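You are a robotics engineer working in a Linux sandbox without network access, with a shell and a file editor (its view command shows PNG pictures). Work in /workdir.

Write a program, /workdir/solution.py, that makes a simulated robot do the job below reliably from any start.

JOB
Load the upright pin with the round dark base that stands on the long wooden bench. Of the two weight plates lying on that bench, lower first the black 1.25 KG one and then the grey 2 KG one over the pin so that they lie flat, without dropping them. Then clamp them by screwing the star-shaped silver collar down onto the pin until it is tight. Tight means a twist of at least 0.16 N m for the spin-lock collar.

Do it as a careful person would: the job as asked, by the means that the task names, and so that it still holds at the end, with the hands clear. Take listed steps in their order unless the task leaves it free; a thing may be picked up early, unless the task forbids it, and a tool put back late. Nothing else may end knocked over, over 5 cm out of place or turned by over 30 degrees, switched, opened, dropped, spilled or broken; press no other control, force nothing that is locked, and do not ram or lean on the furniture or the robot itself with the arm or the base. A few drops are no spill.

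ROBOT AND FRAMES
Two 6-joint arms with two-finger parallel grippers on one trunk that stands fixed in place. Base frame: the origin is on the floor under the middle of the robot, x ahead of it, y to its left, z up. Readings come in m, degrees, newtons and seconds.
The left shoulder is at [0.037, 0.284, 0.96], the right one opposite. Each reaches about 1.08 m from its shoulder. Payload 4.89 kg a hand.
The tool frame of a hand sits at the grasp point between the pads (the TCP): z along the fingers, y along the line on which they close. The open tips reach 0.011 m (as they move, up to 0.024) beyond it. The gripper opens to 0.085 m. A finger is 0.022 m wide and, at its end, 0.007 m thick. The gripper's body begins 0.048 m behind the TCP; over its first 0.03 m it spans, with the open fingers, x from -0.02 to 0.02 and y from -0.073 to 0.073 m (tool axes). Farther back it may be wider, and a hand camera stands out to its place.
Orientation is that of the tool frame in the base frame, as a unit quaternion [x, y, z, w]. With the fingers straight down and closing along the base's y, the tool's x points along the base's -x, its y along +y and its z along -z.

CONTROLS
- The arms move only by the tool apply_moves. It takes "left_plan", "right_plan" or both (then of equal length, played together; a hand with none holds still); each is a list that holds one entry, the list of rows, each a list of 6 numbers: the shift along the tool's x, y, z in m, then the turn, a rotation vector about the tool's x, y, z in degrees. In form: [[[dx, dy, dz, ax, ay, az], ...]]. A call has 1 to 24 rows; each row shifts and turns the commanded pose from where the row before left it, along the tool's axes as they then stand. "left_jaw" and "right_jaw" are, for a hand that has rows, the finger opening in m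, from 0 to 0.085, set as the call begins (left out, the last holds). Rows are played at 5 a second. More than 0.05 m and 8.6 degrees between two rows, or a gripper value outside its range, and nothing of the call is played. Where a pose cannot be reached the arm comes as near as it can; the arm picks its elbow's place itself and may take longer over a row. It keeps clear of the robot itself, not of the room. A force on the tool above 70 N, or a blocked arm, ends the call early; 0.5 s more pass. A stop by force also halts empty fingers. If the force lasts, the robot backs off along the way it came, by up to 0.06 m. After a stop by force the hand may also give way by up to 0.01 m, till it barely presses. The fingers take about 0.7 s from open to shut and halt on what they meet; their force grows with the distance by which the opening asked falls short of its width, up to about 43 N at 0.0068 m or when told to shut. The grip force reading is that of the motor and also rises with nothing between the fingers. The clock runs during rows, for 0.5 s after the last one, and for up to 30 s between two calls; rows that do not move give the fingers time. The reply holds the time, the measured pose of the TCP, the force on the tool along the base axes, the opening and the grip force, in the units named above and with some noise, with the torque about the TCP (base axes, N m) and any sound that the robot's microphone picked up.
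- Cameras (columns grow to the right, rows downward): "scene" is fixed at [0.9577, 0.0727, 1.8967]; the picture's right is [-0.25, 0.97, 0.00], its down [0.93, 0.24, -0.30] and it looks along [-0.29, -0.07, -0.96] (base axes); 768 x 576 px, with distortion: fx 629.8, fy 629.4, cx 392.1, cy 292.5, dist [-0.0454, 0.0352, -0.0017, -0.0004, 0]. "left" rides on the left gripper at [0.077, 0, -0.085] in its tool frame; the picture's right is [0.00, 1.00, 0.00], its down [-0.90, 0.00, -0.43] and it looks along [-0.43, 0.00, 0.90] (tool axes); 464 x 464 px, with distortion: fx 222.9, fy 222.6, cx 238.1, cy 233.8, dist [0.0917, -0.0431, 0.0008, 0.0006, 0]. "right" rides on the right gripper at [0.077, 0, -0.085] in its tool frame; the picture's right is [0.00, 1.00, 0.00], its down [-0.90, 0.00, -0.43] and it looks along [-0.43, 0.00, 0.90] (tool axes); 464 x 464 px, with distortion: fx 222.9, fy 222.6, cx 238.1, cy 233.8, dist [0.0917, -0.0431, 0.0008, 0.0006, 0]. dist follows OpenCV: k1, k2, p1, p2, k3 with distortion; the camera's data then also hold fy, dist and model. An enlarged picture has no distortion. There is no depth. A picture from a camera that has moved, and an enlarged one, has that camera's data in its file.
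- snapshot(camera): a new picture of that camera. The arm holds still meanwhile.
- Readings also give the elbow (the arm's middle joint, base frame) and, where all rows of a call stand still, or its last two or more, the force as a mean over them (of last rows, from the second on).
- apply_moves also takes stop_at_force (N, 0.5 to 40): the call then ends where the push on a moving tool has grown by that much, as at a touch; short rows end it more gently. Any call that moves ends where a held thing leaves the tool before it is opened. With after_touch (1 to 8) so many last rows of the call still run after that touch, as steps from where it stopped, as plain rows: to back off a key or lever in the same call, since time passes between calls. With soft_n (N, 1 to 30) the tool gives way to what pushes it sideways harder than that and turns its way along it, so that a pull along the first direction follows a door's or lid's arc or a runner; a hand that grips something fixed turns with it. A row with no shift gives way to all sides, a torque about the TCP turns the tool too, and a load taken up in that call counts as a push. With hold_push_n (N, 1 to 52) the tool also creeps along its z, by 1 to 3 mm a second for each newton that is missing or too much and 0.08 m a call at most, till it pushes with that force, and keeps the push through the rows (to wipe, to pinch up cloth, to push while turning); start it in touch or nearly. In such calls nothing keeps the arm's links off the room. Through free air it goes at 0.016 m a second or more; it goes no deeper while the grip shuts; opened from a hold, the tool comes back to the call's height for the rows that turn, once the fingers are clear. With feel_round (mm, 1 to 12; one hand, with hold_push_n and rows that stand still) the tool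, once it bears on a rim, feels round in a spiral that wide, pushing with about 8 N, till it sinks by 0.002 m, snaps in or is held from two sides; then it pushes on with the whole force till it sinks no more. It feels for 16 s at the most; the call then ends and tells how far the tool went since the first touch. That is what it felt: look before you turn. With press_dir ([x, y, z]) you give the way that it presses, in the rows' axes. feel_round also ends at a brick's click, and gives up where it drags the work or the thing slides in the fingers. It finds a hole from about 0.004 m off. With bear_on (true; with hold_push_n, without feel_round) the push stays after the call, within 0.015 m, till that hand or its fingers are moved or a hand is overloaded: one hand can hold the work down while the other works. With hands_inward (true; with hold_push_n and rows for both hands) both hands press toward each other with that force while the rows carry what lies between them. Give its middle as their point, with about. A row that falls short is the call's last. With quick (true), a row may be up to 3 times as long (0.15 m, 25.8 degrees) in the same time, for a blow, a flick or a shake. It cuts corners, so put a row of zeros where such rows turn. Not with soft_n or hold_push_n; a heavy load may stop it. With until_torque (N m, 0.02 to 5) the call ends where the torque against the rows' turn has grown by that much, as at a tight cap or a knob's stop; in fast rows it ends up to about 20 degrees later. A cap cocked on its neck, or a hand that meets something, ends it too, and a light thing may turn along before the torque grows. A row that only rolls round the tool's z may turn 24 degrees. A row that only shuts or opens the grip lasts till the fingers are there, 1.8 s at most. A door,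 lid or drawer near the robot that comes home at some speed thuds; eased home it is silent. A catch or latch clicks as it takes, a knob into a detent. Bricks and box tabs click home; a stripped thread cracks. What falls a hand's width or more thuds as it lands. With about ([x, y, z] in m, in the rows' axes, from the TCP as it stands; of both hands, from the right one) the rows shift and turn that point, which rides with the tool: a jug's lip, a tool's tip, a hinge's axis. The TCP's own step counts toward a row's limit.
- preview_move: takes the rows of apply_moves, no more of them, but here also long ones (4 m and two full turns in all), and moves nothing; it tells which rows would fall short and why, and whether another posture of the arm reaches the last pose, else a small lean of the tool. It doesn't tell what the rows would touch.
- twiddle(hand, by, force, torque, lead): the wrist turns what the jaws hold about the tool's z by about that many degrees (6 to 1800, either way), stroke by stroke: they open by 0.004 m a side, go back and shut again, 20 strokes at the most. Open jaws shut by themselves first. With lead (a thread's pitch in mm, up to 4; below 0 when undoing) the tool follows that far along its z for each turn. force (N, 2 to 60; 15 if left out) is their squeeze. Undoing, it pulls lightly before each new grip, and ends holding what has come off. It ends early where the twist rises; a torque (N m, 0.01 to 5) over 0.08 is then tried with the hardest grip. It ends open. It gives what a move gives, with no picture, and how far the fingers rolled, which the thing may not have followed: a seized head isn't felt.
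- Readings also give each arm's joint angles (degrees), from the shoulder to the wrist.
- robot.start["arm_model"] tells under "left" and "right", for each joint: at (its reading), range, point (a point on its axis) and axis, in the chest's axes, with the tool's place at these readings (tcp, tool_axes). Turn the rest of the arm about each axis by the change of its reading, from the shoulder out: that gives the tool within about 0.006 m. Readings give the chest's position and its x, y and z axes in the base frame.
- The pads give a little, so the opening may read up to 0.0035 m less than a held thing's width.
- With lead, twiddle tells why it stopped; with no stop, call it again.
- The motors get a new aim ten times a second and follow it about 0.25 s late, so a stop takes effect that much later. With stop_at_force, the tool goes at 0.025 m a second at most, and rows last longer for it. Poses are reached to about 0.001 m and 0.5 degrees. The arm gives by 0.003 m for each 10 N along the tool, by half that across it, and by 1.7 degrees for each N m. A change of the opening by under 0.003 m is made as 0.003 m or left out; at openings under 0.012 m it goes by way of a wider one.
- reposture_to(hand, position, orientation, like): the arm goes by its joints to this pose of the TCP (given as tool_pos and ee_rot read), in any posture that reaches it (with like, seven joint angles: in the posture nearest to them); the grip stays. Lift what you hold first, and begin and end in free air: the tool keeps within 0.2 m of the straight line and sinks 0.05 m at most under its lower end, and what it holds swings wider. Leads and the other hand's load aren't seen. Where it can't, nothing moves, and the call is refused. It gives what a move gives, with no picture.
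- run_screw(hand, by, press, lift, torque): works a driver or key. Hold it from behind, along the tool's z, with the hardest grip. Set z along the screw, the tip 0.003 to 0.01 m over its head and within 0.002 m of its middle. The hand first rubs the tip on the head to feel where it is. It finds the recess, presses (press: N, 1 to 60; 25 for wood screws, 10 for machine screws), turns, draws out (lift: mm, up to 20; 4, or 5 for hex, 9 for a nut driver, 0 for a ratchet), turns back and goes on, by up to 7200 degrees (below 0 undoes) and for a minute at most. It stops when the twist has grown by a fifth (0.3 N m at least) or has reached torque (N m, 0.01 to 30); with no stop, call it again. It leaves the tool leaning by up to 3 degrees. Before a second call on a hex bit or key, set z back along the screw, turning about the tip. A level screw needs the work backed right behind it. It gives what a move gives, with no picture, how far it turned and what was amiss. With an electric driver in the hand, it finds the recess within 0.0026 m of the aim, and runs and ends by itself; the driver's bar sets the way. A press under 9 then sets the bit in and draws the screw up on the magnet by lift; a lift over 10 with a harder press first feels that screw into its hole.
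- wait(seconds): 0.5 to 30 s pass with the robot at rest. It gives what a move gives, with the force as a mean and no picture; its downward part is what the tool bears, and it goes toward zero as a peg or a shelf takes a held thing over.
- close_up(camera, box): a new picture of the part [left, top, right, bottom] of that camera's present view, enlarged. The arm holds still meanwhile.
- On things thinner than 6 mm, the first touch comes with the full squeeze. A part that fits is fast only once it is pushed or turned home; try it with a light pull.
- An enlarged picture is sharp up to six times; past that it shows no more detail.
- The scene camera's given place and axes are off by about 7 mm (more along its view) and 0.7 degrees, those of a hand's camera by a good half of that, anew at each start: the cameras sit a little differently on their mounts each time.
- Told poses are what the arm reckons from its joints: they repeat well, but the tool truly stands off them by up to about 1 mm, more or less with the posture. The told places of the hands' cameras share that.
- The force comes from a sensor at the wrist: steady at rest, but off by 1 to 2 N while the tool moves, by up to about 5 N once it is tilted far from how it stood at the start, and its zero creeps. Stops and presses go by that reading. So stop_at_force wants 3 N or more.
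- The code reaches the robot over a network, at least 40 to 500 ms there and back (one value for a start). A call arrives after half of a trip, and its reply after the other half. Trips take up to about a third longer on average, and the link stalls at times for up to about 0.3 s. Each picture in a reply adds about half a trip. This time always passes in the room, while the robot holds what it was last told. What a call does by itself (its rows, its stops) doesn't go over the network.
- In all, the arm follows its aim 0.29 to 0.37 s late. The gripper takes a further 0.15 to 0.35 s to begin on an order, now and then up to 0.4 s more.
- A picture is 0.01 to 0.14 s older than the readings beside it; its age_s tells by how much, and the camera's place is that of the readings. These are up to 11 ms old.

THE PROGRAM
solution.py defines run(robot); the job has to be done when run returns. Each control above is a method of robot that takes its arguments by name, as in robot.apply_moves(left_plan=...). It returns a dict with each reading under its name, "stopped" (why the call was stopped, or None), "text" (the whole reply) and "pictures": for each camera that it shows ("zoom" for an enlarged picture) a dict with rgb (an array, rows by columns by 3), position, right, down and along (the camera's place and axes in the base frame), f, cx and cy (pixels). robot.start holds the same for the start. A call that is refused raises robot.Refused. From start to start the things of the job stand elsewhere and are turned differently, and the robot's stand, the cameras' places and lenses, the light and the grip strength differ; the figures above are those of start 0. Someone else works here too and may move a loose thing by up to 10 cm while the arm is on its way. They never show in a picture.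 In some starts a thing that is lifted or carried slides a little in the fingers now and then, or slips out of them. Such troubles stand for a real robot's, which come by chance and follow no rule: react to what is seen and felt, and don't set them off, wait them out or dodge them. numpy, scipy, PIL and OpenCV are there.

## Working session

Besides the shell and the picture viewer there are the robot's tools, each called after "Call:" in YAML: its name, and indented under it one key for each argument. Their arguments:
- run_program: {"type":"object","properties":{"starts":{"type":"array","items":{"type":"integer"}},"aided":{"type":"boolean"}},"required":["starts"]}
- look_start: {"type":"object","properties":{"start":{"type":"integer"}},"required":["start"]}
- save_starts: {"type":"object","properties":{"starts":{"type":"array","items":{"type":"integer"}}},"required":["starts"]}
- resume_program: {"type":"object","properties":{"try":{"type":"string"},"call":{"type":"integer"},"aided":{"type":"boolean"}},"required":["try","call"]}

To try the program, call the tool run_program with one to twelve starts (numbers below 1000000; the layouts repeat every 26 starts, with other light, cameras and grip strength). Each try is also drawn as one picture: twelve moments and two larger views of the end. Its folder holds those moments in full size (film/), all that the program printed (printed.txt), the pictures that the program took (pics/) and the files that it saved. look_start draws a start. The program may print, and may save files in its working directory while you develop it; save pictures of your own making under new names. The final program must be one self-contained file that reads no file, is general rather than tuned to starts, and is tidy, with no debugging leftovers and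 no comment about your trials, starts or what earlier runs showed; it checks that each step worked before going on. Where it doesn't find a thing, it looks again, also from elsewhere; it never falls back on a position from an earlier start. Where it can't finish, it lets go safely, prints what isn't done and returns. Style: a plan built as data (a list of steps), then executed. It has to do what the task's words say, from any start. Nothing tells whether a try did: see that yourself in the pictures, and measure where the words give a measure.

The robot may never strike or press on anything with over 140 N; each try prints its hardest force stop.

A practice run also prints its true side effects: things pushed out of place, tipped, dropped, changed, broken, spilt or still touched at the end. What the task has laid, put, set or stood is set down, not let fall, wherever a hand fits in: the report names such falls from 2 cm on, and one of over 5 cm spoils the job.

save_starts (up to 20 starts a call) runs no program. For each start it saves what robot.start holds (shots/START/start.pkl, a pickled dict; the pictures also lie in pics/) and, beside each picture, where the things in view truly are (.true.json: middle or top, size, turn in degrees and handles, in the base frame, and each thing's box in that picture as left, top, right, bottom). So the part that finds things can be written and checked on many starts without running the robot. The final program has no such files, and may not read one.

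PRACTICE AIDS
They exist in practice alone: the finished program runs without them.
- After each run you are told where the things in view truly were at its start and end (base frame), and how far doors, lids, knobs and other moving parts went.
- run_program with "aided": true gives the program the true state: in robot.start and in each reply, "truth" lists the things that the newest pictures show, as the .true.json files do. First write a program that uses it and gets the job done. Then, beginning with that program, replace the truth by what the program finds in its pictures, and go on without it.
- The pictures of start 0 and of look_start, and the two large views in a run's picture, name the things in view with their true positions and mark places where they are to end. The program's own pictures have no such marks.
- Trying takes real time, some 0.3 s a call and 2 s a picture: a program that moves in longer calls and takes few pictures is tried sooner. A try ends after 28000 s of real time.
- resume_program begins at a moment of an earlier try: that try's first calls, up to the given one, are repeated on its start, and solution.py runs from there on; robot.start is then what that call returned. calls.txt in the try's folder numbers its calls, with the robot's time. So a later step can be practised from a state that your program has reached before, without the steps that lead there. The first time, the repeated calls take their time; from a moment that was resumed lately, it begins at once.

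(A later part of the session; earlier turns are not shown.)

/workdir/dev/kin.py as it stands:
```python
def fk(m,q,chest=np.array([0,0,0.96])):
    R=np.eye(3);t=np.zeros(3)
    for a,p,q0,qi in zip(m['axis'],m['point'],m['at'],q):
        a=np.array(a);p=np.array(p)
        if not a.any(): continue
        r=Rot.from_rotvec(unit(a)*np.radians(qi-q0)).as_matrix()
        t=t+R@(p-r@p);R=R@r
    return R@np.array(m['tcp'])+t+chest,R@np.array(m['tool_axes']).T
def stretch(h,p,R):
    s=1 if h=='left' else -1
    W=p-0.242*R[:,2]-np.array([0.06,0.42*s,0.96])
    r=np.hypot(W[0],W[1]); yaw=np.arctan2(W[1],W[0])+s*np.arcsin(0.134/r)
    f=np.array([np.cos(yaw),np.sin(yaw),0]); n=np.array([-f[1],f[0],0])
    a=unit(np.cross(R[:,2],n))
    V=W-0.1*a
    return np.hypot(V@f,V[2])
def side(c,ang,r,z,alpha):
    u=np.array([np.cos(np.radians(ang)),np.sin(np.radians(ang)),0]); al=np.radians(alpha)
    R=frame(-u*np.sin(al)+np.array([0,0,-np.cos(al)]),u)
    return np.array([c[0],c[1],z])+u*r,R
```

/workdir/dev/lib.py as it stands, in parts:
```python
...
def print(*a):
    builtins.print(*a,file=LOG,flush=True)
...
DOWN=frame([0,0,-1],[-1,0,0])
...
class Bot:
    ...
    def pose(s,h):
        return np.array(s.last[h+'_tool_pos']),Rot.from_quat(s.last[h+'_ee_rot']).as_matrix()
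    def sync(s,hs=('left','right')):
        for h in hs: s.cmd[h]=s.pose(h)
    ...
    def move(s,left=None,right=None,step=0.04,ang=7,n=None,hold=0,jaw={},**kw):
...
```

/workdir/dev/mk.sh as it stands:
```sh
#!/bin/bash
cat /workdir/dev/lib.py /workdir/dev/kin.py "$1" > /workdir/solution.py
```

Call:
resume_program:
  try: "runs/008_start0"
  call: 105

```text
start 0: the program ran to its end; ended at 184 s after 1 calls; force stops 0; side effects: none; picture: runs/009_start0/film.png
truly, at the start (base frame, m): weight plate middle [0.796, 0.407, 0.79], turned -103.0 degrees; loading pin middle [0.803, 0.082, 0.819], turned -83.0 degrees; weight plate middle [0.735, -0.397, 0.79], turned 164.0 degrees
truly, at the end (base frame, m): weight plate middle [0.803, 0.081, 0.8], turned -103.0 degrees; loading pin middle [0.803, 0.082, 0.819], turned -83.0 degrees; weight plate middle [0.802, 0.082, 0.82], turned 164.0 degrees; thumb screw middle [0.92, 0.1, 0.786], turned 30.0 degrees; spin-lock collar middle [0.82, -0.12, 0.791], turned -90.0 degrees; rechargeable battery middle [1.012, -0.018, 0.808], turned -90.0 degrees; rechargeable battery middle [1.012, 0.018, 0.808], turned -90.0 degrees; rechargeable battery middle [1.012, -0.054, 0.808], turned -90.0 degrees; rechargeable battery middle [1.012, 0.054, 0.808], turned -90.0 degrees; cream keyboard second control key middle [0.926, 0.149, 0.806], slid to -0.0 (shut 0.0, open 0.004); battery caddy middle [1.03, 0.0, 0.79], turned -90.0 degrees; cream keyboard menu key middle [0.926, 0.173, 0.806], slid to -0.0 (shut 0.0, open 0.004); cream keyboard second shift key middle [0.945, 0.163, 0.806], slid to -0.0 (shut 0.0, open 0.004); cream keyboard fn key middle [0.926, 0.197, 0.806], slid to -0.0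 (shut 0.0, open 0.004); alkaline battery middle [1.048, -0.018, 0.808], turned -90.0 degrees; alkaline battery middle [1.048, 0.018, 0.808], turned -90.0 degrees
truly, parts that move: cream keyboard alt key slides from 0 (shut) to 4 (open) mm: -0 at the start, -0 to -0 on the way, -0 at the end; cream keyboard sys key slides from 0 (shut) to 4 (open) mm: -0 at the start, -0 to -0 on the way, -0 at the end; cream keyboard space key slides from 0 (shut) to 4 (open) mm: -0 at the start, -0 to -0 on the way, -0 at the end; cream keyboard control key slides from 0 (shut) to 4 (open) mm: -0 at the start, -0 to -0 on the way, -0 at the end; cream keyboard x key slides from 0 (shut) to 4 (open) mm: -0 at the start, -0 to -0 on the way, -0 at the end; cream keyboard c key slides from 0 (shut) to 4 (open) mm: -0 at the start, -0 to -0 on the way, -0 at the end; cream keyboard z key slides from 0 (shut) to 4 (open) mm: -0 at the start, -0 to -0 on the way, -0 at the end; cream keyboard v key slides from 0 (shut) to 4 (open) mm: -0 at the start, -0 to -0 on the way, -0 at the end
```

```bash
cd /workdir; d=$(ls -d runs/* | tail -1); echo $d; cat $d/log.txt | cut -c1-400; ls $d/pics | grep  "scene.png" | tr '\n' ' '
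```

```text
runs/009_start0
None
time: 183.9
left_tool_pos: [0.7431, 0.166, 0.88]
left_ee_rot: [0.46, 0.878, -0.06, 0.118]
left_force: [0.1, 0.0, -0.9]
left_moment: [-0.01, -0.03, -0.03]
left_width: 0.0851
left_gripper_force: 0.1
left_joint angles: [6.0, 34.1, 0.0, 89.3, 133.6, 78.7, -48.3]
left_elbow: [0.2961, 0.3881, 1.3119]
right_tool_pos: [0.8585, -0.0006, 0.8737]
right_ee_rot: [0.879, -0.458, -0.115, -0.061]
right_force: [0.3, 1.3, -0.2]
right_moment: [-0.2, 0.07, 0.02]
right_width: 0.0851
right_gripper_force: 0.0
right_joint angles: [15.3, 78.4, 0.0, 1.1, 74.5, 75.8, -110.2]
right_elbow: [0.4601, -0.303, 1.0451]
right hand out of reach, approached as far as the arm can: row 3 (row 3: joint 3 at its end (1 is at the shoulder); short by 0.008 m and 0.0 degrees)
left joints allow a turn about the tool's z of: [120.0, -220.0]
right joints allow a turn about the tool's z of: [280.0, -60.0]
chest position: [-0.0001, 0.0001, 0.9601]
chest axes: [[1.0, 0.0, 0.0001], [0.0, 1.0, 0.0], [-0.0001, 0.0, 1.0]]
135_scene.png 
```

```bash
cd /workdir; cat > dev/e8.py <<'EOF'
def tr(b):
    r=b.r.snapshot(camera='scene')
    return [(t['name'][:4],t['centre'],t['yaw'],t['tilt']) for t in r['truth'] if t['name'] in('loading pin','spin-lock collar')]
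def run(robot):
    b=Bot(robot); pin=np.array([0.803,0.082])
    def st(tag):
        l=b.last; ex=[x for x in l['text'].split('\n') if not x.startswith(('left','right_','chest','time','right joints'))]
        print(tag,l['time'],b.pose('right')[0],'j6',l['right_joint angles'][6],l['right_force'],l['right_moment'],l['right_width'],[e[:150] for e in ex],tr(b)[-1])
    for dx in (-0.0015,-0.0025,-0.004):
        b.sync();b.move(right=([pin[0]+dx,pin[1],0.884],DOWN),step=0.003)
        b.sync();b.move(right=([pin[0]+dx,pin[1],0.865],DOWN),step=0.002,stop_at_force=4); st('touch')
    def turn(deg,n,**kw):
        b.last=robot.apply_moves(right_plan=[[[0,0,0,0,0,deg/n]]*n],**kw)
    turn(0,4,hold_push_n=6); st('push')
    turn(-120,10,hold_push_n=6); st('back')
    for i in range(4):
        turn(60,5,hold_push_n=6,until_torque=0.3); st('fwd')
    for i in range(6):
        b.last=robot.twiddle(hand='right',by=360,force=30,torque=0.3,lead=4); st('twiddle')
EOF
dev/mk.sh dev/e8.py
```

```text
(no output)
```

Call:
resume_program:
  try: "runs/008_start0"
  call: 120
  aided: true

```text
start 0: the program ran to its end; ended at 335 s after 33 calls; force stops 1, the hardest at 70 N; side effects: none; picture: runs/010_start0/film.png
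truly, at the start (base frame, m): weight plate middle [0.796, 0.407, 0.79], turned -103.0 degrees; loading pin middle [0.803, 0.082, 0.819], turned -83.0 degrees; weight plate middle [0.735, -0.397, 0.79], turned 164.0 degrees
truly, at the end (base frame, m): weight plate middle [0.799, 0.084, 0.8], turned -43.0 degrees; loading pin middle [0.798, 0.083, 0.819], turned -20.0 degrees; weight plate middle [0.797, 0.083, 0.82], turned -136.0 degrees; spin-lock collar middle [0.798, 0.083, 0.844], turned 154.0 degrees; thumb screw middle [0.92, 0.1, 0.786], turned 30.0 degrees; cream keyboard second control key middle [0.926, 0.149, 0.806], slid to -0.0 (shut 0.0, open 0.004); cream keyboard menu key middle [0.926, 0.173, 0.806], slid to -0.0 (shut 0.0, open 0.004); cream keyboard second shift key middle [0.945, 0.163, 0.806], slid to -0.0 (shut 0.0, open 0.004); cream keyboard fn key middle [0.926, 0.197, 0.806], slid to -0.0 (shut 0.0, open 0.004); orange keycap middle [0.964, 0.159, 0.806], turned -90.0 degrees; cream keyboard query key middle [0.945, 0.199, 0.806], slid to -0.0 (shut 0.0, open 0.004); cream keyboard second alt key middle [0.926, 0.22, 0.806], slid to -0.0 (shut 0.0, open 0.004); cream keyboard quote key middle [0.964, 0.19, 0.806], slid to -0.0 (shut 0.0, open 0.004); cream keyboard slash key middle [0.983, 0.152, 0.806], slid to -0.0 (shut 0.0, open 0.004); cream keyboard dot key middle [0.945, 0.218, 0.806], slid to -0.0 (shut 0.0, open 0.004); cream keyboard right bracket key middle [0.983, 0.175, 0.806], slid to -0.0 (shut 0.0, open 0.004)
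truly, parts that move: cream keyboard second control key slides from 0 (shut) to 4 (open) mm: -0 at the start, -0 to -0 on the way, -0 at the end; cream keyboard second shift key slides from 0 (shut) to 4 (open) mm: -0 at the start, -0 to -0 on the way, -0 at the end; cream keyboard menu key slides from 0 (shut) to 4 (open) mm: -0 at the start, -0 to -0 on the way, -0 at the end; cream keyboard fn key slides from 0 (shut) to 4 (open) mm: -0 at the start, -0 to -0 on the way, -0 at the end; battery tester test button slides from 0 (shut) to 2 (open) mm: -0 at the start, -0 to -0 on the way, -0 at the end; cream keyboard query key slides from 0 (shut) to 4 (open) mm: -0 at the start, -0 to -0 on the way, -0 at the end; cream keyboard second alt key slides from 0 (shut) to 4 (open) mm: -0 at the start, -0 to -0 on the way, -0 at the end; cream keyboard slash key slides from 0 (shut) to 4 (open) mm: -0 at the start, -0 to -0 on the way, -0 at the end
```

```bash
cd /workdir; d=$(ls -d runs/* | tail -1); echo $d; cat $d/log.txt | cut -c1-420
```

```text
runs/010_start0
touch 206.9 [0.802  0.0819 0.8782] j6 25.5 [-0.1, 1.1, 0.9] [-0.15, -0.03, -0.01] 0.0616 ['stops so far: 1, the hardest at 70 N', "stopped in row 6 (right hand): the force on the tool changed by as much as was asked; the commanded pose now lies on the row's line, as far along as t"] ('spin', [0.805, 0.082, 0.869], -90.0, 1)
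touch 211.0 [0.8007 0.082  0.8644] j6 25.6 [-0.5, 0.5, -1.1] [-0.09, -0.03, -0.01] 0.0616 ['stops so far: 1, the hardest at 70 N'] ('spin', [0.804, 0.082, 0.855], -90.0, 0)
touch 216.1 [0.7992 0.0821 0.8656] j6 25.8 [-0.4, 0.4, -1.2] [-0.06, -0.07, -0.01] 0.0616 ['stops so far: 1, the hardest at 70 N'] ('spin', [0.803, 0.082, 0.857], -90.0, 1)
push 217.8 [0.7993 0.0816 0.8615] j6 25.7 [-1.4, -1.1, 6.6] [-0.01, -0.03, -0.02] 0.0616 ['stops so far: 1, the hardest at 70 N'] ('spin', [0.803, 0.082, 0.852], -90.0, 0)
back 220.8 [0.7984 0.0824 0.8595] j6 -93.5 [0.0, 2.7, 4.3] [-0.19, -0.01, -0.77] 0.0625 ['stops so far: 1, the hardest at 70 N'] ('spin', [0.797, 0.085, 0.853], 24.0, 0)
fwd 222.7 [0.7956 0.082  0.8583] j6 -35.1 [-11.5, -1.8, 6.1] [-0.08, 0.2, 0.06] 0.0625 ['stops so far: 1, the hardest at 70 N'] ('spin', [0.797, 0.085, 0.852], -34.0, 0)
fwd 224.6 [0.7943 0.0852 0.8575] j6 25.1 [-12.8, 5.8, 3.8] [-0.19, 0.06, 0.04] 0.0625 ['stops so far: 1, the hardest at 70 N'] ('spin', [0.797, 0.085, 0.851], -94.0, 0)
fwd 226.6 [0.7959 0.0878 0.8563] j6 85.1 [-2.2, 14.5, 2.6] [-0.03, 0.26, 0.04] 0.0625 ['stops so far: 1, the hardest at 70 N'] ('spin', [0.798, 0.085, 0.85], -154.0, 0)
fwd 228.5 [0.7992 0.0855 0.8553] j6 144.9 [5.5, 11.8, 3.8] [-0.02, 0.12, 0.02] 0.0625 ['stops so far: 1, the hardest at 70 N'] ('spin', [0.798, 0.083, 0.849], 146.0, 0)
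twiddle 267.8 [0.7978 0.083  0.852 ] j6 46.0 [-0.5, 0.2, 0.4] [-0.03, -0.08, -0.02] 0.0768 ['stops so far: 1, the hardest at 70 N', 'fingers rolled: 318.0', 'strokes: 4', 'stopped: the twist at the wrist rose to the torque asked for'] ('spin', [0.798, 0.083, 0.844], -170.0, 0)
twiddle 281.4 [0.7976 0.0832 0.8524] j6 54.7 [-0.7, 0.4, -0.1] [-0.06, -0.11, -0.02] 0.0768 ['stops so far: 1, the hardest at 70 N', 'fingers rolled: 0.0', 'strokes: 2', 'stopped: the twist at the wrist rose to the torque asked for'] ('spin', [0.798, 0.083, 0.844], -180.0, 0)
twiddle 294.9 [0.7974 0.0835 0.8528] j6 60.3 [-0.3, 0.5, 0.5] [-0.07, -0.06, -0.02] 0.0772 ['stops so far: 1, the hardest at 70 N', 'fingers rolled: 0.0', 'strokes: 2', 'stopped: the twist at the wrist rose to the torque asked for'] ('spin', [0.798, 0.083, 0.844], 173.0, 0)
twiddle 307.9 [0.7971 0.0839 0.8532] j6 67.4 [-0.1, 0.7, -0.2] [-0.11, -0.01, -0.02] 0.0768 ['stops so far: 1, the hardest at 70 N', 'fingers rolled: 0.0', 'strokes: 2', 'stopped: the twist at the wrist rose to the torque asked for'] ('spin', [0.798, 0.083, 0.844], 166.0, 0)
twiddle 321.1 [0.7968 0.0843 0.8538] j6 73.6 [0.0, 0.2, 0.3] [-0.05, 0.0, -0.02] 0.0768 ['stops so far: 1, the hardest at 70 N', 'fingers rolled: 0.0', 'strokes: 2', 'stopped: the twist at the wrist rose to the torque asked for'] ('spin', [0.798, 0.083, 0.844], 160.0, 0)
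twiddle 334.3 [0.7965 0.0847 0.8543] j6 79.4 [0.1, 0.8, 0.0] [-0.12, -0.01, -0.02] 0.0768 ['stops so far: 1, the hardest at 70 N', 'fingers rolled: 0.0', 'strokes: 2', 'stopped: the twist at the wrist rose to the torque asked for'] ('spin', [0.798, 0.083, 0.844], 154.0, 0)
```

```bash
mkdir -p /workdir/src; cd /workdir
cat > src/a_head.py <<'EOF'
"""Load two weight plates onto the pin and clamp them with the spin-lock collar.

The scene camera finds the things and the free part of the bench; the hand cameras,
calibrated on the pin's base, measure each thing just before it is handled. A plate is
wider than a gripper opens, so it is carried pressed between both open hands.
"""
from collections import namedtuple

import cv2
import numpy as np
from scipy import ndimage
from scipy.optimize import least_squares
from scipy.spatial.transform import Rotation

HANDS = ("left", "right")
UP = np.array([0.0, 0.0, 1.0])

# The things (m, N). An outline is a list of (radius, height over the thing's foot).
BENCH_HEIGHT = 0.78
BASE_HEIGHT, PIN_HEIGHT, PIN_RADIUS = 0.010, 0.078, 0.0125
PLATE_HEIGHT, HOLE_RADIUS = 0.020, 0.015
COLLAR_HEIGHT, COLLAR_PITCH = 0.022, 0.006
RADIUS = {"pin": 0.050, "black": 0.080, "grey": 0.078, "collar": 0.032}
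WEIGHT = {"black": 12.3, "grey": 19.6}
PLATES = ("black", "grey")


class Setback(Exception):
    """A step did not work out; it may be tried again after a new look."""


def heading(degrees):
    """The level unit vector(s) at this angle from the base's x."""
    a = np.radians(degrees)
    return np.stack([np.cos(a), np.sin(a), np.zeros_like(a)], -1)


def at_height(xy, z):
    return np.array([xy[0], xy[1], z], float)


def apart(a, b):
    """Level distance between two points."""
    return float(np.hypot(a[0] - b[0], a[1] - b[1]))
EOF
cat > src/b_view.py <<'EOF'


# ---------------------------------------------------------------- pictures

class View:
    """A picture with its camera."""

    def __init__(self, picture):
        self.rgb = np.asarray(picture["rgb"], np.float32)
        self.origin = np.array(picture["position"], float)
        axes = np.column_stack([picture["right"], picture["down"], picture["along"]])
        self.axes = Rotation.from_matrix(axes).as_matrix()
        self.focal = np.array([picture["f"], picture.get("fy", picture["f"])])
        self.centre = np.array([picture["cx"], picture["cy"]])
        self.dist = picture.get("dist")

    def project(self, points):
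        local = (np.asarray(points) - self.origin) @ self.axes
        depth = np.maximum(local[..., 2], 1e-3)
        x, y = np.clip(local[..., 0] / depth, -1.6, 1.6), np.clip(local[..., 1] / depth, -1.6, 1.6)
        if self.dist is not None:
            k1, k2, p1, p2, k3 = self.dist
            r2 = np.minimum(x * x + y * y, 2.5)
            gain = 1 + r2 * (k1 + r2 * (k2 + r2 * k3))
            x, y = (x * gain + 2 * p1 * x * y + p2 * (r2 + 2 * x * x),
                    y * gain + p1 * (r2 + 2 * y * y) + 2 * p2 * x * y)
        return np.stack([x, y], -1) * self.focal + self.centre

    def shows(self, pixels, margin=1):
        size = np.array(self.rgb.shape[1::-1])
        return np.all((pixels >= margin) & (pixels <= size - 1 - margin), -1)

    def sample(self, pixels, image=None):
        """Colours at a 2-D array of pixel places."""
        pixels = pixels.astype(np.float32)
        return cv2.remap(self.rgb if image is None else image, pixels[..., 0], pixels[..., 1],
                         cv2.INTER_LINEAR, borderMode=cv2.BORDER_REPLICATE)

    def from_above(self, grid, z):
        """The picture laid onto a level grid, and which of its cells are in view."""
        pixels = self.project(grid.points(z))
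        return self.sample(pixels), self.shows(pixels)


class Grid:
    """A level raster: rows run along x, columns along y."""

    def __init__(self, middle, half, cell):
        self.cell = cell
        self.corner = np.array(middle[:2], float) - half
        self.shape = tuple(np.round(2 * np.broadcast_to(half, 2) / cell).astype(int) + 1)

    def points(self, z):
        xy = np.moveaxis(np.indices(self.shape), 0, -1) * self.cell + self.corner
        return np.concatenate([xy, np.full(self.shape + (1,), z)], -1)

    def place(self, index):
        return self.corner + np.asarray(index, float) * self.cell

    def read(self, layer, points):
        index = np.round((np.asarray(points)[..., :2] - self.corner) / self.cell).astype(int)
        index = np.clip(index, 0, np.array(self.shape) - 1)
        return layer[index[..., 0], index[..., 1]]

    def distance_to(self, xy):
        return np.linalg.norm(self.points(0.0)[..., :2] - xy[:2], axis=-1)

    def ring_mean(self, layer, inner, outer):
        """For each cell, the mean of the layer over a ring around it."""
        n = int(outer / self.cell) + 1
        r = np.hypot(*np.mgrid[-n:n + 1, -n:n + 1]) * self.cell
        kernel = ((r >= inner) & (r <= outer)).astype(np.float32)
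        return cv2.filter2D(layer.astype(np.float32), -1, kernel / kernel.sum())

    def peaks(self, score, floor, spacing, count):
        """The best places of a score layer, as (score, xy)."""
        found, score = [], score.copy()
        while len(found) < count and score.max() > floor:
            xy = self.place(np.unravel_index(score.argmax(), score.shape))
            found.append((float(score.max()), xy))
            score[self.distance_to(xy) < spacing] = floor
        return found


def shade(rgb):
    return np.log(rgb.mean(-1) + 12.0)


def tint(rgb):
    level = np.log(rgb + 6.0)
    return np.stack([level[..., 0] - level[..., 1], level[..., 1] - level[..., 2]], -1)


def dark_disc_score(grid, rgb, seen, radius, slack):
    """For each cell, the share of a circle around it that is darker inside than outside."""
    light = cv2.GaussianBlur(shade(rgb), (0, 0), 0.8)
    pad = int((radius + slack) / grid.cell) + 2
    light, seen = np.pad(light, pad, mode="edge"), np.pad(seen, pad)

    def shifted(layer, offset):
        i, j = np.round(offset[:2] / grid.cell).astype(int) + pad
        return layer[i:i + grid.shape[0], j:j + grid.shape[1]]

    ways = heading(np.arange(0, 360, 10.0))
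    score = np.zeros(grid.shape, np.float32)
    for way in ways:
        outer, inner = way * (radius + slack), way * (radius - slack)
        step = shifted(light, outer) - shifted(light, inner)
        score += np.clip(step / 0.4, 0, 1) * shifted(seen, outer)
    return score / len(ways)


class Survey:
    """What the scene camera shows of the bench: bare wood, and likely places of the things."""

    def __init__(self, view, bench):
        self.view = view
        self.grid = grid = Grid((0.85, 0.0), np.array([0.42, 0.86]), 0.002)
        self.rgb, self.seen = view.from_above(grid, bench + 0.005)
        self.wood = self._bare_wood()
        hull = cv2.convexHull(cv2.findNonZero(self.wood.astype(np.uint8)))
        self.top = cv2.fillConvexPoly(np.zeros(grid.shape, np.uint8), hull, 1).astype(bool)
        self.plates = self._discs(RADIUS["grey"] + 0.001, 0.008)
        self.bases = self._discs(RADIUS["pin"], 0.005)

    def _bare_wood(self):
        smooth = cv2.GaussianBlur(self.rgb, (0, 0), 1.0)
        colour, light = tint(smooth), shade(smooth)
        fine = shade(self.rgb) - cv2.GaussianBlur(shade(self.rgb), (0, 0), 2.5)
        grain = cv2.medianBlur(np.clip(np.abs(fine) * 1500, 0, 255).astype(np.uint8), 11) / 1500
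        plain = self.seen & (grain < 0.02) & (colour.sum(-1) > 0.3) & (light > 4.3)
        if plain.sum() < 3000:
            raise Setback("the bench is not in view")
        self.wood_tint = np.median(colour[plain], 0)
        alike = np.linalg.norm(colour - self.wood_tint, axis=-1) < 0.2
        alike &= self.seen & (light > np.median(light[plain]) - 0.9)
        core = ndimage.binary_opening(alike & (grain < 0.02), iterations=4)
        labels, count = ndimage.label(core)
        sizes = ndimage.sum(core, labels, range(count + 1))
        core = sizes[labels] > 0.1 * sizes.max()
        hull = cv2.convexHull(cv2.findNonZero(core.astype(np.uint8)))
        inside = cv2.fillConvexPoly(np.zeros(core.shape, np.uint8), hull, 1).astype(bool)
        return alike & ndimage.binary_dilation(inside, iterations=2)

    def _discs(self, radius, slack):
        grid = self.grid
        score = dark_disc_score(grid, self.rgb, self.seen, radius, slack)
        score *= grid.ring_mean(~self.wood, 0.4 * radius, 0.85 * radius) * self.top
        score *= np.clip(grid.ring_mean(self.wood, radius + 0.01, radius + 0.02) / 0.45, 0, 1)
        return grid.peaks(score, 0.6, 1.5 * radius, 4)

    def brightness(self, xy, radius):
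        r = self.grid.distance_to(xy)
        return float(np.median(self.rgb.mean(-1)[(r > 0.45 * radius) & (r < 0.85 * radius)]))

    def small_things(self):
        """Places of colourless things of the collar's size, likeliest first."""
        grid = self.grid
        colour = tint(cv2.GaussianBlur(self.rgb, (0, 0), 0.7))
        warmth = colour @ self.wood_tint / (self.wood_tint @ self.wood_tint)
        metal = ~self.wood & (warmth > -0.15) & (warmth < 0.9) & self.seen
        score = grid.ring_mean(metal, 0.012, 0.024) * grid.ring_mean(self.wood, 0.037, 0.046) * self.top
        return grid.peaks(score, 0.2, 0.04, 6)
EOF
cat > dev/t_survey.py <<'EOF'
import pickle,json,sys,time
exec(open('src/a_head.py').read()+open('src/b_view.py').read())
from PIL import Image
ims=[]
for s in range(26):
    d=pickle.load(open(f'shots/{s}/start.pkl','rb'))
    t=[x for x in json.load(open(f'shots/{s}/pics/000_scene.true.json'))['things'] if x['name'] in('weight plate','loading pin')]
    t0=time.time(); S=Survey(View(d['pictures']['scene']),0.78)
    def f(L,r): return ' '.join('%.2f(%d,b%d)'%(sc,min(apart(xy,x['centre']) for x in t)*1e3,S.brightness(xy,r)) for sc,xy in L)
    print(s,'P',f(S.plates,.08),'|B',f(S.bases,.05),'|C',' '.join('%.2f(%.2f,%.2f)'%(sc,*xy) for sc,xy in S.small_things()[:2]))
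    im=S.rgb.copy(); im[S.wood]=im[S.wood]*0.5+[0,110,0]; im[~S.top]*=0.4
    ims.append(im[70:330,60:-60].astype(np.uint8))
ims+= [np.zeros_like(ims[0])]*2
M=np.vstack([np.hstack(ims[i*4:i*4+4]) for i in range(7)])
Image.fromarray(M).resize((1800,int(M.shape[0]*1800/M.shape[1])),Image.LANCZOS).save('v/a.png'); print(time.time()-t0)
EOF
python3 dev/t_survey.py
```

```text
0 P 1.00(9,b14) 0.94(23,b74) 0.69(298,b124) |B 1.00(11,b19) 0.64(251,b17) 0.63(27,b14) 0.60(54,b13) |C 0.65(1.05,-0.04) 0.58(0.95,0.16)
1 P 1.00(15,b15) 1.00(22,b61) 0.61(301,b70) |B 1.00(17,b11) 0.60(281,b20) |C 0.68(1.08,-0.07) 0.61(0.98,0.14)
2 P 1.00(16,b14) 0.99(20,b56) |B 1.00(14,b20) 0.62(43,b13) |C 0.59(0.95,0.19) 0.55(0.96,-0.33)
3 P 1.00(24,b10) 1.00(14,b40) 0.77(359,b52) |B 1.00(16,b14) |C 0.68(1.09,0.01) 0.60(1.08,0.12)
4 P 1.00(7,b12) 0.99(12,b46) 0.64(275,b117) |B 1.00(4,b9) 0.61(49,b11) |C 0.63(0.87,-0.06) 0.55(1.13,-0.31)
5 P 1.00(20,b11) 0.99(17,b44) |B 1.00(18,b14) 0.62(39,b10) |C 0.67(1.09,-0.01) 0.60(1.00,0.19)
6 P 1.00(11,b13) 0.99(9,b45) 0.74(305,b105) 0.63(539,b58) |B 1.00(14,b18) 0.67(511,b43) |C 0.66(1.03,0.04) 0.63(0.94,0.24)
7 P 1.00(13,b15) 0.98(7,b52) 0.79(230,b116) |B 1.00(7,b29) 0.62(283,b86) 0.61(31,b14) |C 0.64(1.07,-0.05) 0.61(1.26,-0.46)
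8 P 1.00(6,b11) 1.00(13,b42) 0.60(232,b86) |B 1.00(6,b13) 0.61(32,b11) |C 0.68(1.07,0.06) 0.59(0.98,0.26)
9 P 1.00(20,b12) 1.00(12,b42) 0.73(218,b111) |B 1.00(20,b11) 0.61(261,b18) |C 0.69(1.07,-0.00) 0.60(1.06,0.10)
10 P 1.00(14,b14) 0.93(12,b63) 0.71(296,b109) |B 1.00(13,b17) 0.62(253,b19) 0.61(42,b14) 0.61(341,b79) |C 0.75(1.27,-0.37) 0.64(1.08,0.04)
11 P 1.00(17,b16) 0.94(3,b63) 0.70(302,b114) |B 1.00(15,b18) 0.65(34,b15) 0.62(277,b16) |C 0.67(1.07,0.05) 0.58(0.97,0.25)
12 P 1.00(22,b17) 1.00(43,b77) |B 1.00(27,b21) 0.61(53,b17) |C 0.66(1.27,0.10) 0.62(1.11,0.01)
13 P 1.00(6,b10) 1.00(8,b28) 0.73(280,b89) |B 1.00(5,b16) |C 0.72(1.27,-0.42) 0.68(1.08,0.00)
14 P 1.00(4,b19) 1.00(7,b41) |B 1.00(4,b18) |C 0.53(1.00,-0.27) 0.49(0.88,0.11)
15 P 1.00(18,b15) 0.95(6,b64) 0.65(315,b115) 0.61(377,b59) |B 1.00(9,b17) 0.62(188,b19) |C 0.67(1.03,0.01) 0.60(0.93,0.22)
16 P 1.00(10,b16) 0.97(4,b63) 0.63(250,b113) |B 1.00(13,b25) 0.61(338,b18) |C 0.66(1.07,0.00) 0.58(0.98,0.20)
17 P 1.00(10,b15) 0.99(13,b57) |B 1.00(6,b19) 0.60(312,b12) |C 0.65(1.08,0.01) 0.59(0.98,0.21)
18 P 1.00(17,b13) 1.00(17,b46) 0.80(215,b92) |B 0.99(13,b7) 0.65(265,b76) 0.65(33,b13) 0.63(197,b80) |C 0.65(1.06,0.01) 0.62(0.97,0.21)
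19 P 1.00(18,b14) 0.99(12,b52) |B 1.00(19,b20) 0.63(27,b13) |C 0.58(0.97,0.15) 0.55(0.99,-0.38)
20 P 1.00(3,b46) 1.00(3,b14) 0.67(299,b119) |B 1.00(4,b28) |C 0.67(1.08,0.00) 0.61(0.99,0.20)
21 P 1.00(27,b41) 1.00(21,b12) 0.72(349,b55) |B 1.00(20,b14) 0.63(204,b15) 0.62(31,b29) |C 0.63(1.16,0.00) 0.58(1.06,0.21)
22 P 1.00(8,b14) 0.96(19,b52) 0.65(340,b101) |B 1.00(8,b25) |C 0.53(0.97,-0.39) 0.52(1.07,-0.24)
23 P 1.00(9,b34) 0.79(7,b23) |B 0.96(10,b12) 0.70(157,b16) 0.63(30,b10) |C 0.67(1.04,0.06) 0.64(1.03,0.15)
24 P 1.00(6,b17) 1.00(13,b61) |B 1.00(6,b20) 0.60(286,b17) 0.60(34,b16) |C 0.65(1.08,0.00) 0.60(0.99,0.20)
25 P 1.00(12,b16) 0.98(6,b76) 0.70(237,b105) 0.63(322,b56) |B 0.97(10,b16) 0.63(266,b14) |C 0.63(1.08,-0.05) 0.56(1.12,-0.48)
1.0691261291503906
```

View /workdir/v/a.png

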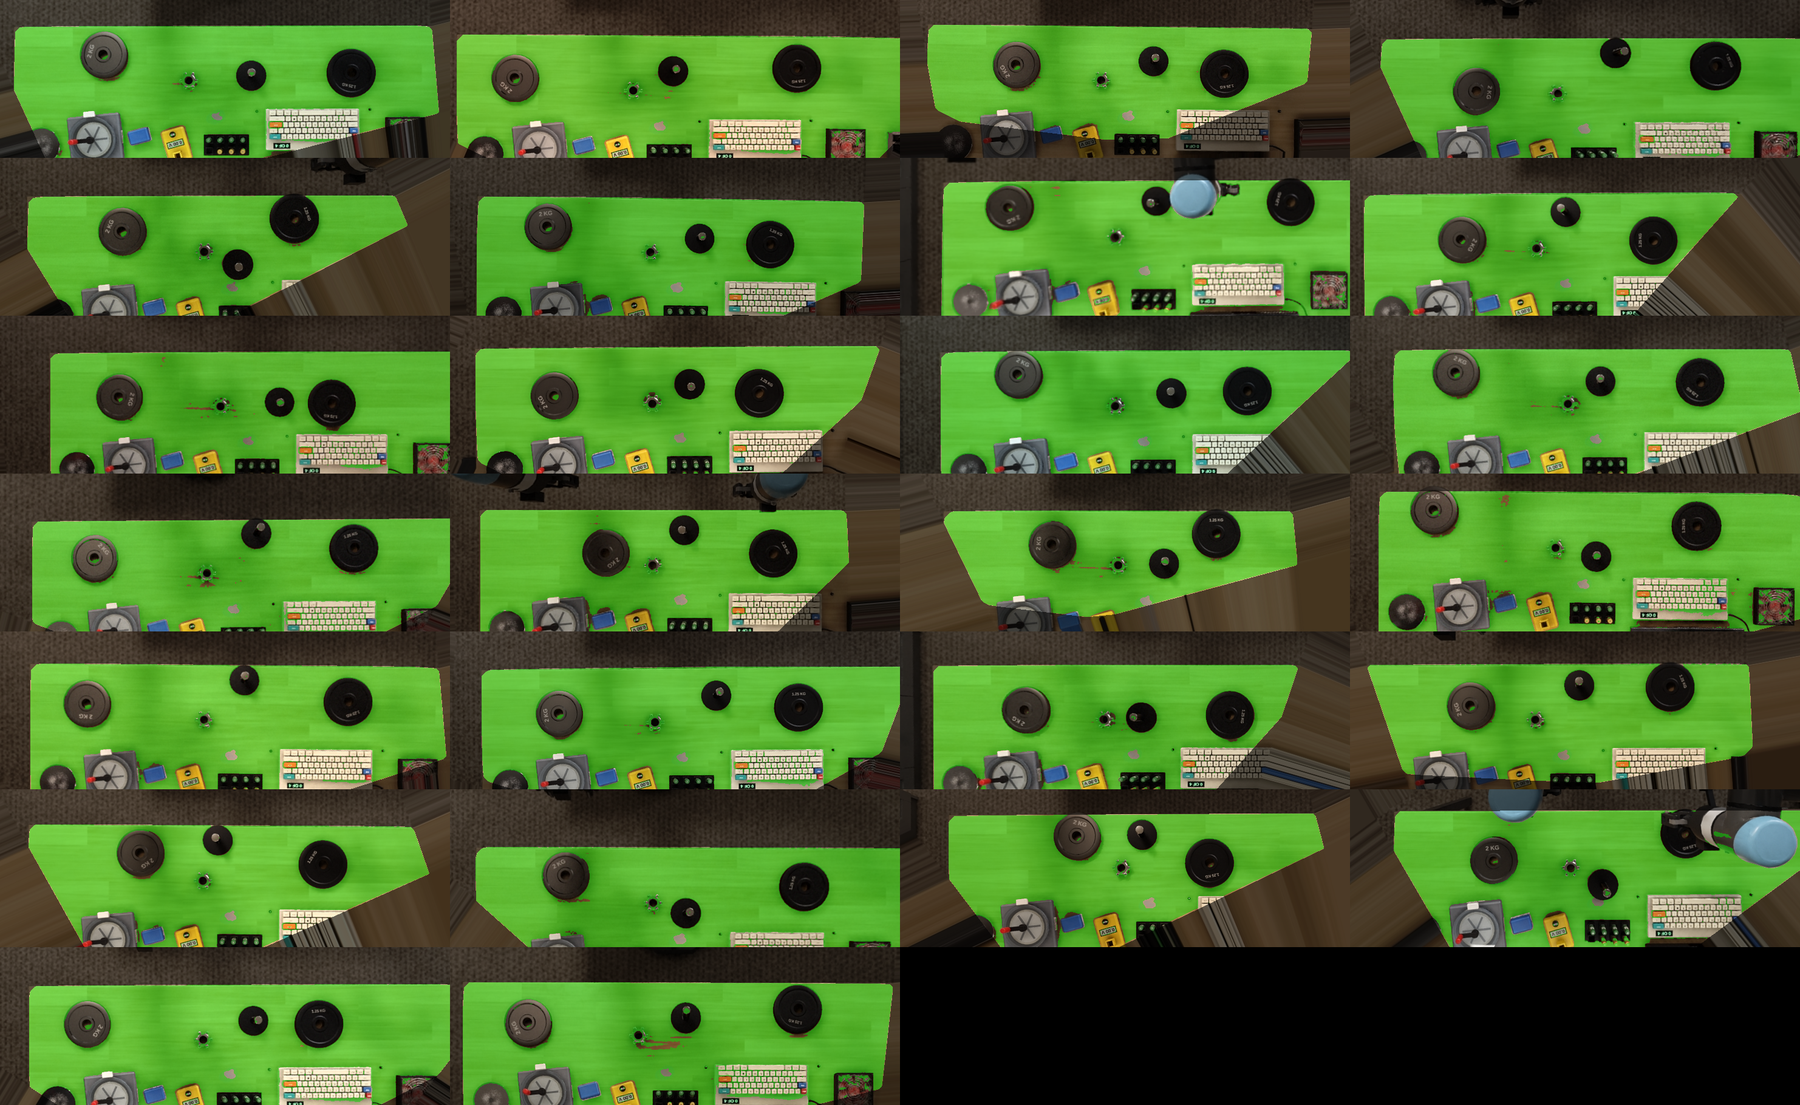

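```bash
cd /workdir; python3 - <<'EOF'
s=open('src/b_view.py').read()
i=s.index('    def small_things(self):')
s=s[:i]+'''    def small_things(self):
        """Places of glinting things of the collar's size that lie by themselves, likeliest first."""
        grid = self.grid
        busy = ndimage.gaussian_gradient_magnitude(shade(self.rgb), 0.8) > 0.05
        plain = self.wood & ~busy
        score = grid.ring_mean(busy, 0.008, 0.019) * grid.ring_mean(busy, 0.019, 0.029)
        return grid.peaks(score * grid.ring_mean(plain, 0.040, 0.047) * self.top, 0.12, 0.04, 5)
'''
open('src/b_view.py','w').write(s)
EOF
python3 dev/t_survey.py | sed 's/P.*|C//' | paste - - 
cat > dev/util.py <<'EOF'
import pickle,json,sys,time,glob
from PIL import Image
import numpy as np
np.set_printoptions(precision=4,suppress=True,linewidth=200)
def pic(f):
    d=json.load(open(f.replace('.png','.json'))); d['rgb']=np.array(Image.open(f).convert('RGB')); return d
EOF
cat > /tmp/t.py <<'EOF'
exec(open('dev/util.py').read()+open('src/a_head.py').read()+open('src/b_view.py').read())
def prof(f,g,z,r0,rng=0.025):
    v=View(pic(f)); W=heading(np.arange(0,360,4.))
    gm=ndimage.gaussian_gradient_magnitude(v.rgb.mean(-1),1.0)
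    best=max(((np.sqrt(v.sample(v.project((np.array([g[0]+a,g[1]+b,z])+W*r0)[None]),gm)).mean(),a,b) for a in np.arange(-rng,rng,.0003) for b in np.arange(-rng,rng,.0003)))
    c=np.array([g[0]+best[1],g[1]+best[2],z]); rs=np.arange(0.008,0.034,0.0001)
    p=np.median(v.sample(v.project(c+rs[:,None,None]*W[None]),gm),1)
    print(f,c,[(round(rs[i],4),round(float(p[i]),1)) for i in range(3,len(p)-3) if p[i]==p[i-3:i+4].max() and p[i]>2])
prof('runs/003_start0/pics/004_zoom.png',(0.82,-0.12),0.802,0.0135)
prof('runs/003_start0/pics/001_zoom.png',(0.803,0.082),0.858,0.0123)
prof('runs/008_start0/pics/143_zoom.png',(0.823,-0.12),0.901,0.0135,0.012)
prof('runs/003_start0/pics/010_zoom.png',(0.803,0.082),0.858,0.0123,0.012)
EOF
python3 /tmp/t.py
```

```text
0  0.72(0.84,-0.12) 0.38(1.05,-0.05)	1  0.76(0.86,-0.14) 0.45(1.02,0.61)
2  0.79(0.84,-0.07) 0.27(1.03,0.00)	3  0.80(0.88,-0.06) 0.52(1.09,0.12)
4  0.71(0.87,-0.07) 0.30(1.07,0.00)	5  0.73(0.89,-0.08) 0.37(1.09,0.09)
6  0.83(0.83,-0.03) 0.48(1.04,0.04)	7  0.66(0.87,-0.12) 0.45(1.08,-0.05)
8  0.74(0.86,-0.01) 0.44(1.01,0.72)	9  0.75(0.85,-0.08) 0.37(1.07,0.10)
10  0.70(0.86,-0.03) 0.39(1.08,0.15)	11  0.69(0.86,-0.02) 0.42(1.07,0.04)
12  0.66(0.90,-0.06) 0.45(1.11,0.11)	13  0.76(0.87,-0.07) 0.42(1.08,-0.00)
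14  0.73(0.87,-0.02) 0.21(0.85,0.30)	15  0.74(0.81,-0.06) 0.44(0.96,0.70)
16  0.71(0.86,-0.06) 0.38(1.07,0.10)	17  0.73(0.87,-0.06) 0.38(1.08,0.11)
18  0.71(0.85,-0.06) 0.49(1.07,0.01)	19  0.70(0.87,-0.12) 0.30(1.05,-0.05)
20  0.75(0.87,-0.07) 0.34(1.07,-0.00)	21  0.69(0.95,-0.07) 0.43(1.16,0.10)
22  0.73(0.84,-0.00) 0.36(1.02,0.06)	23  0.76(0.82,-0.01) 0.43(1.05,0.16)
24  0.76(0.88,-0.07) 0.46(1.08,0.10)	25  0.62(0.86,-0.12) 0.43(1.00,0.63)
1.331162929534912	
runs/003_start0/pics/004_zoom.png [ 0.8361 -0.1162  0.802 ] [(np.float64(0.0133), 17.6), (np.float64(0.0195), 10.0), (np.float64(0.0217), 14.3), (np.float64(0.0249), 2.1), (np.float64(0.0282), 2.6), (np.float64(0.0287), 2.8)]
runs/003_start0/pics/001_zoom.png [0.8176 0.087  0.858 ] [(np.float64(0.0121), 44.0)]
runs/008_start0/pics/143_zoom.png [ 0.8284 -0.1203  0.901 ] [(np.float64(0.0135), 29.6), (np.float64(0.0197), 28.1), (np.float64(0.022), 3.1), (np.float64(0.0236), 4.7), (np.float64(0.0247), 3.9), (np.float64(0.027), 2.8), (np.float64(0.0283), 3.4), (np.float64(0.0291), 3.2), (np.float64(0.0303), 2.6)]
runs/003_start0/pics/010_zoom.png [0.8021 0.0772 0.858 ] [(np.float64(0.0089), 4.9), (np.float64(0.012), 8.5), (np.float64(0.013), 3.4), (np.float64(0.0138), 2.6)]
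```

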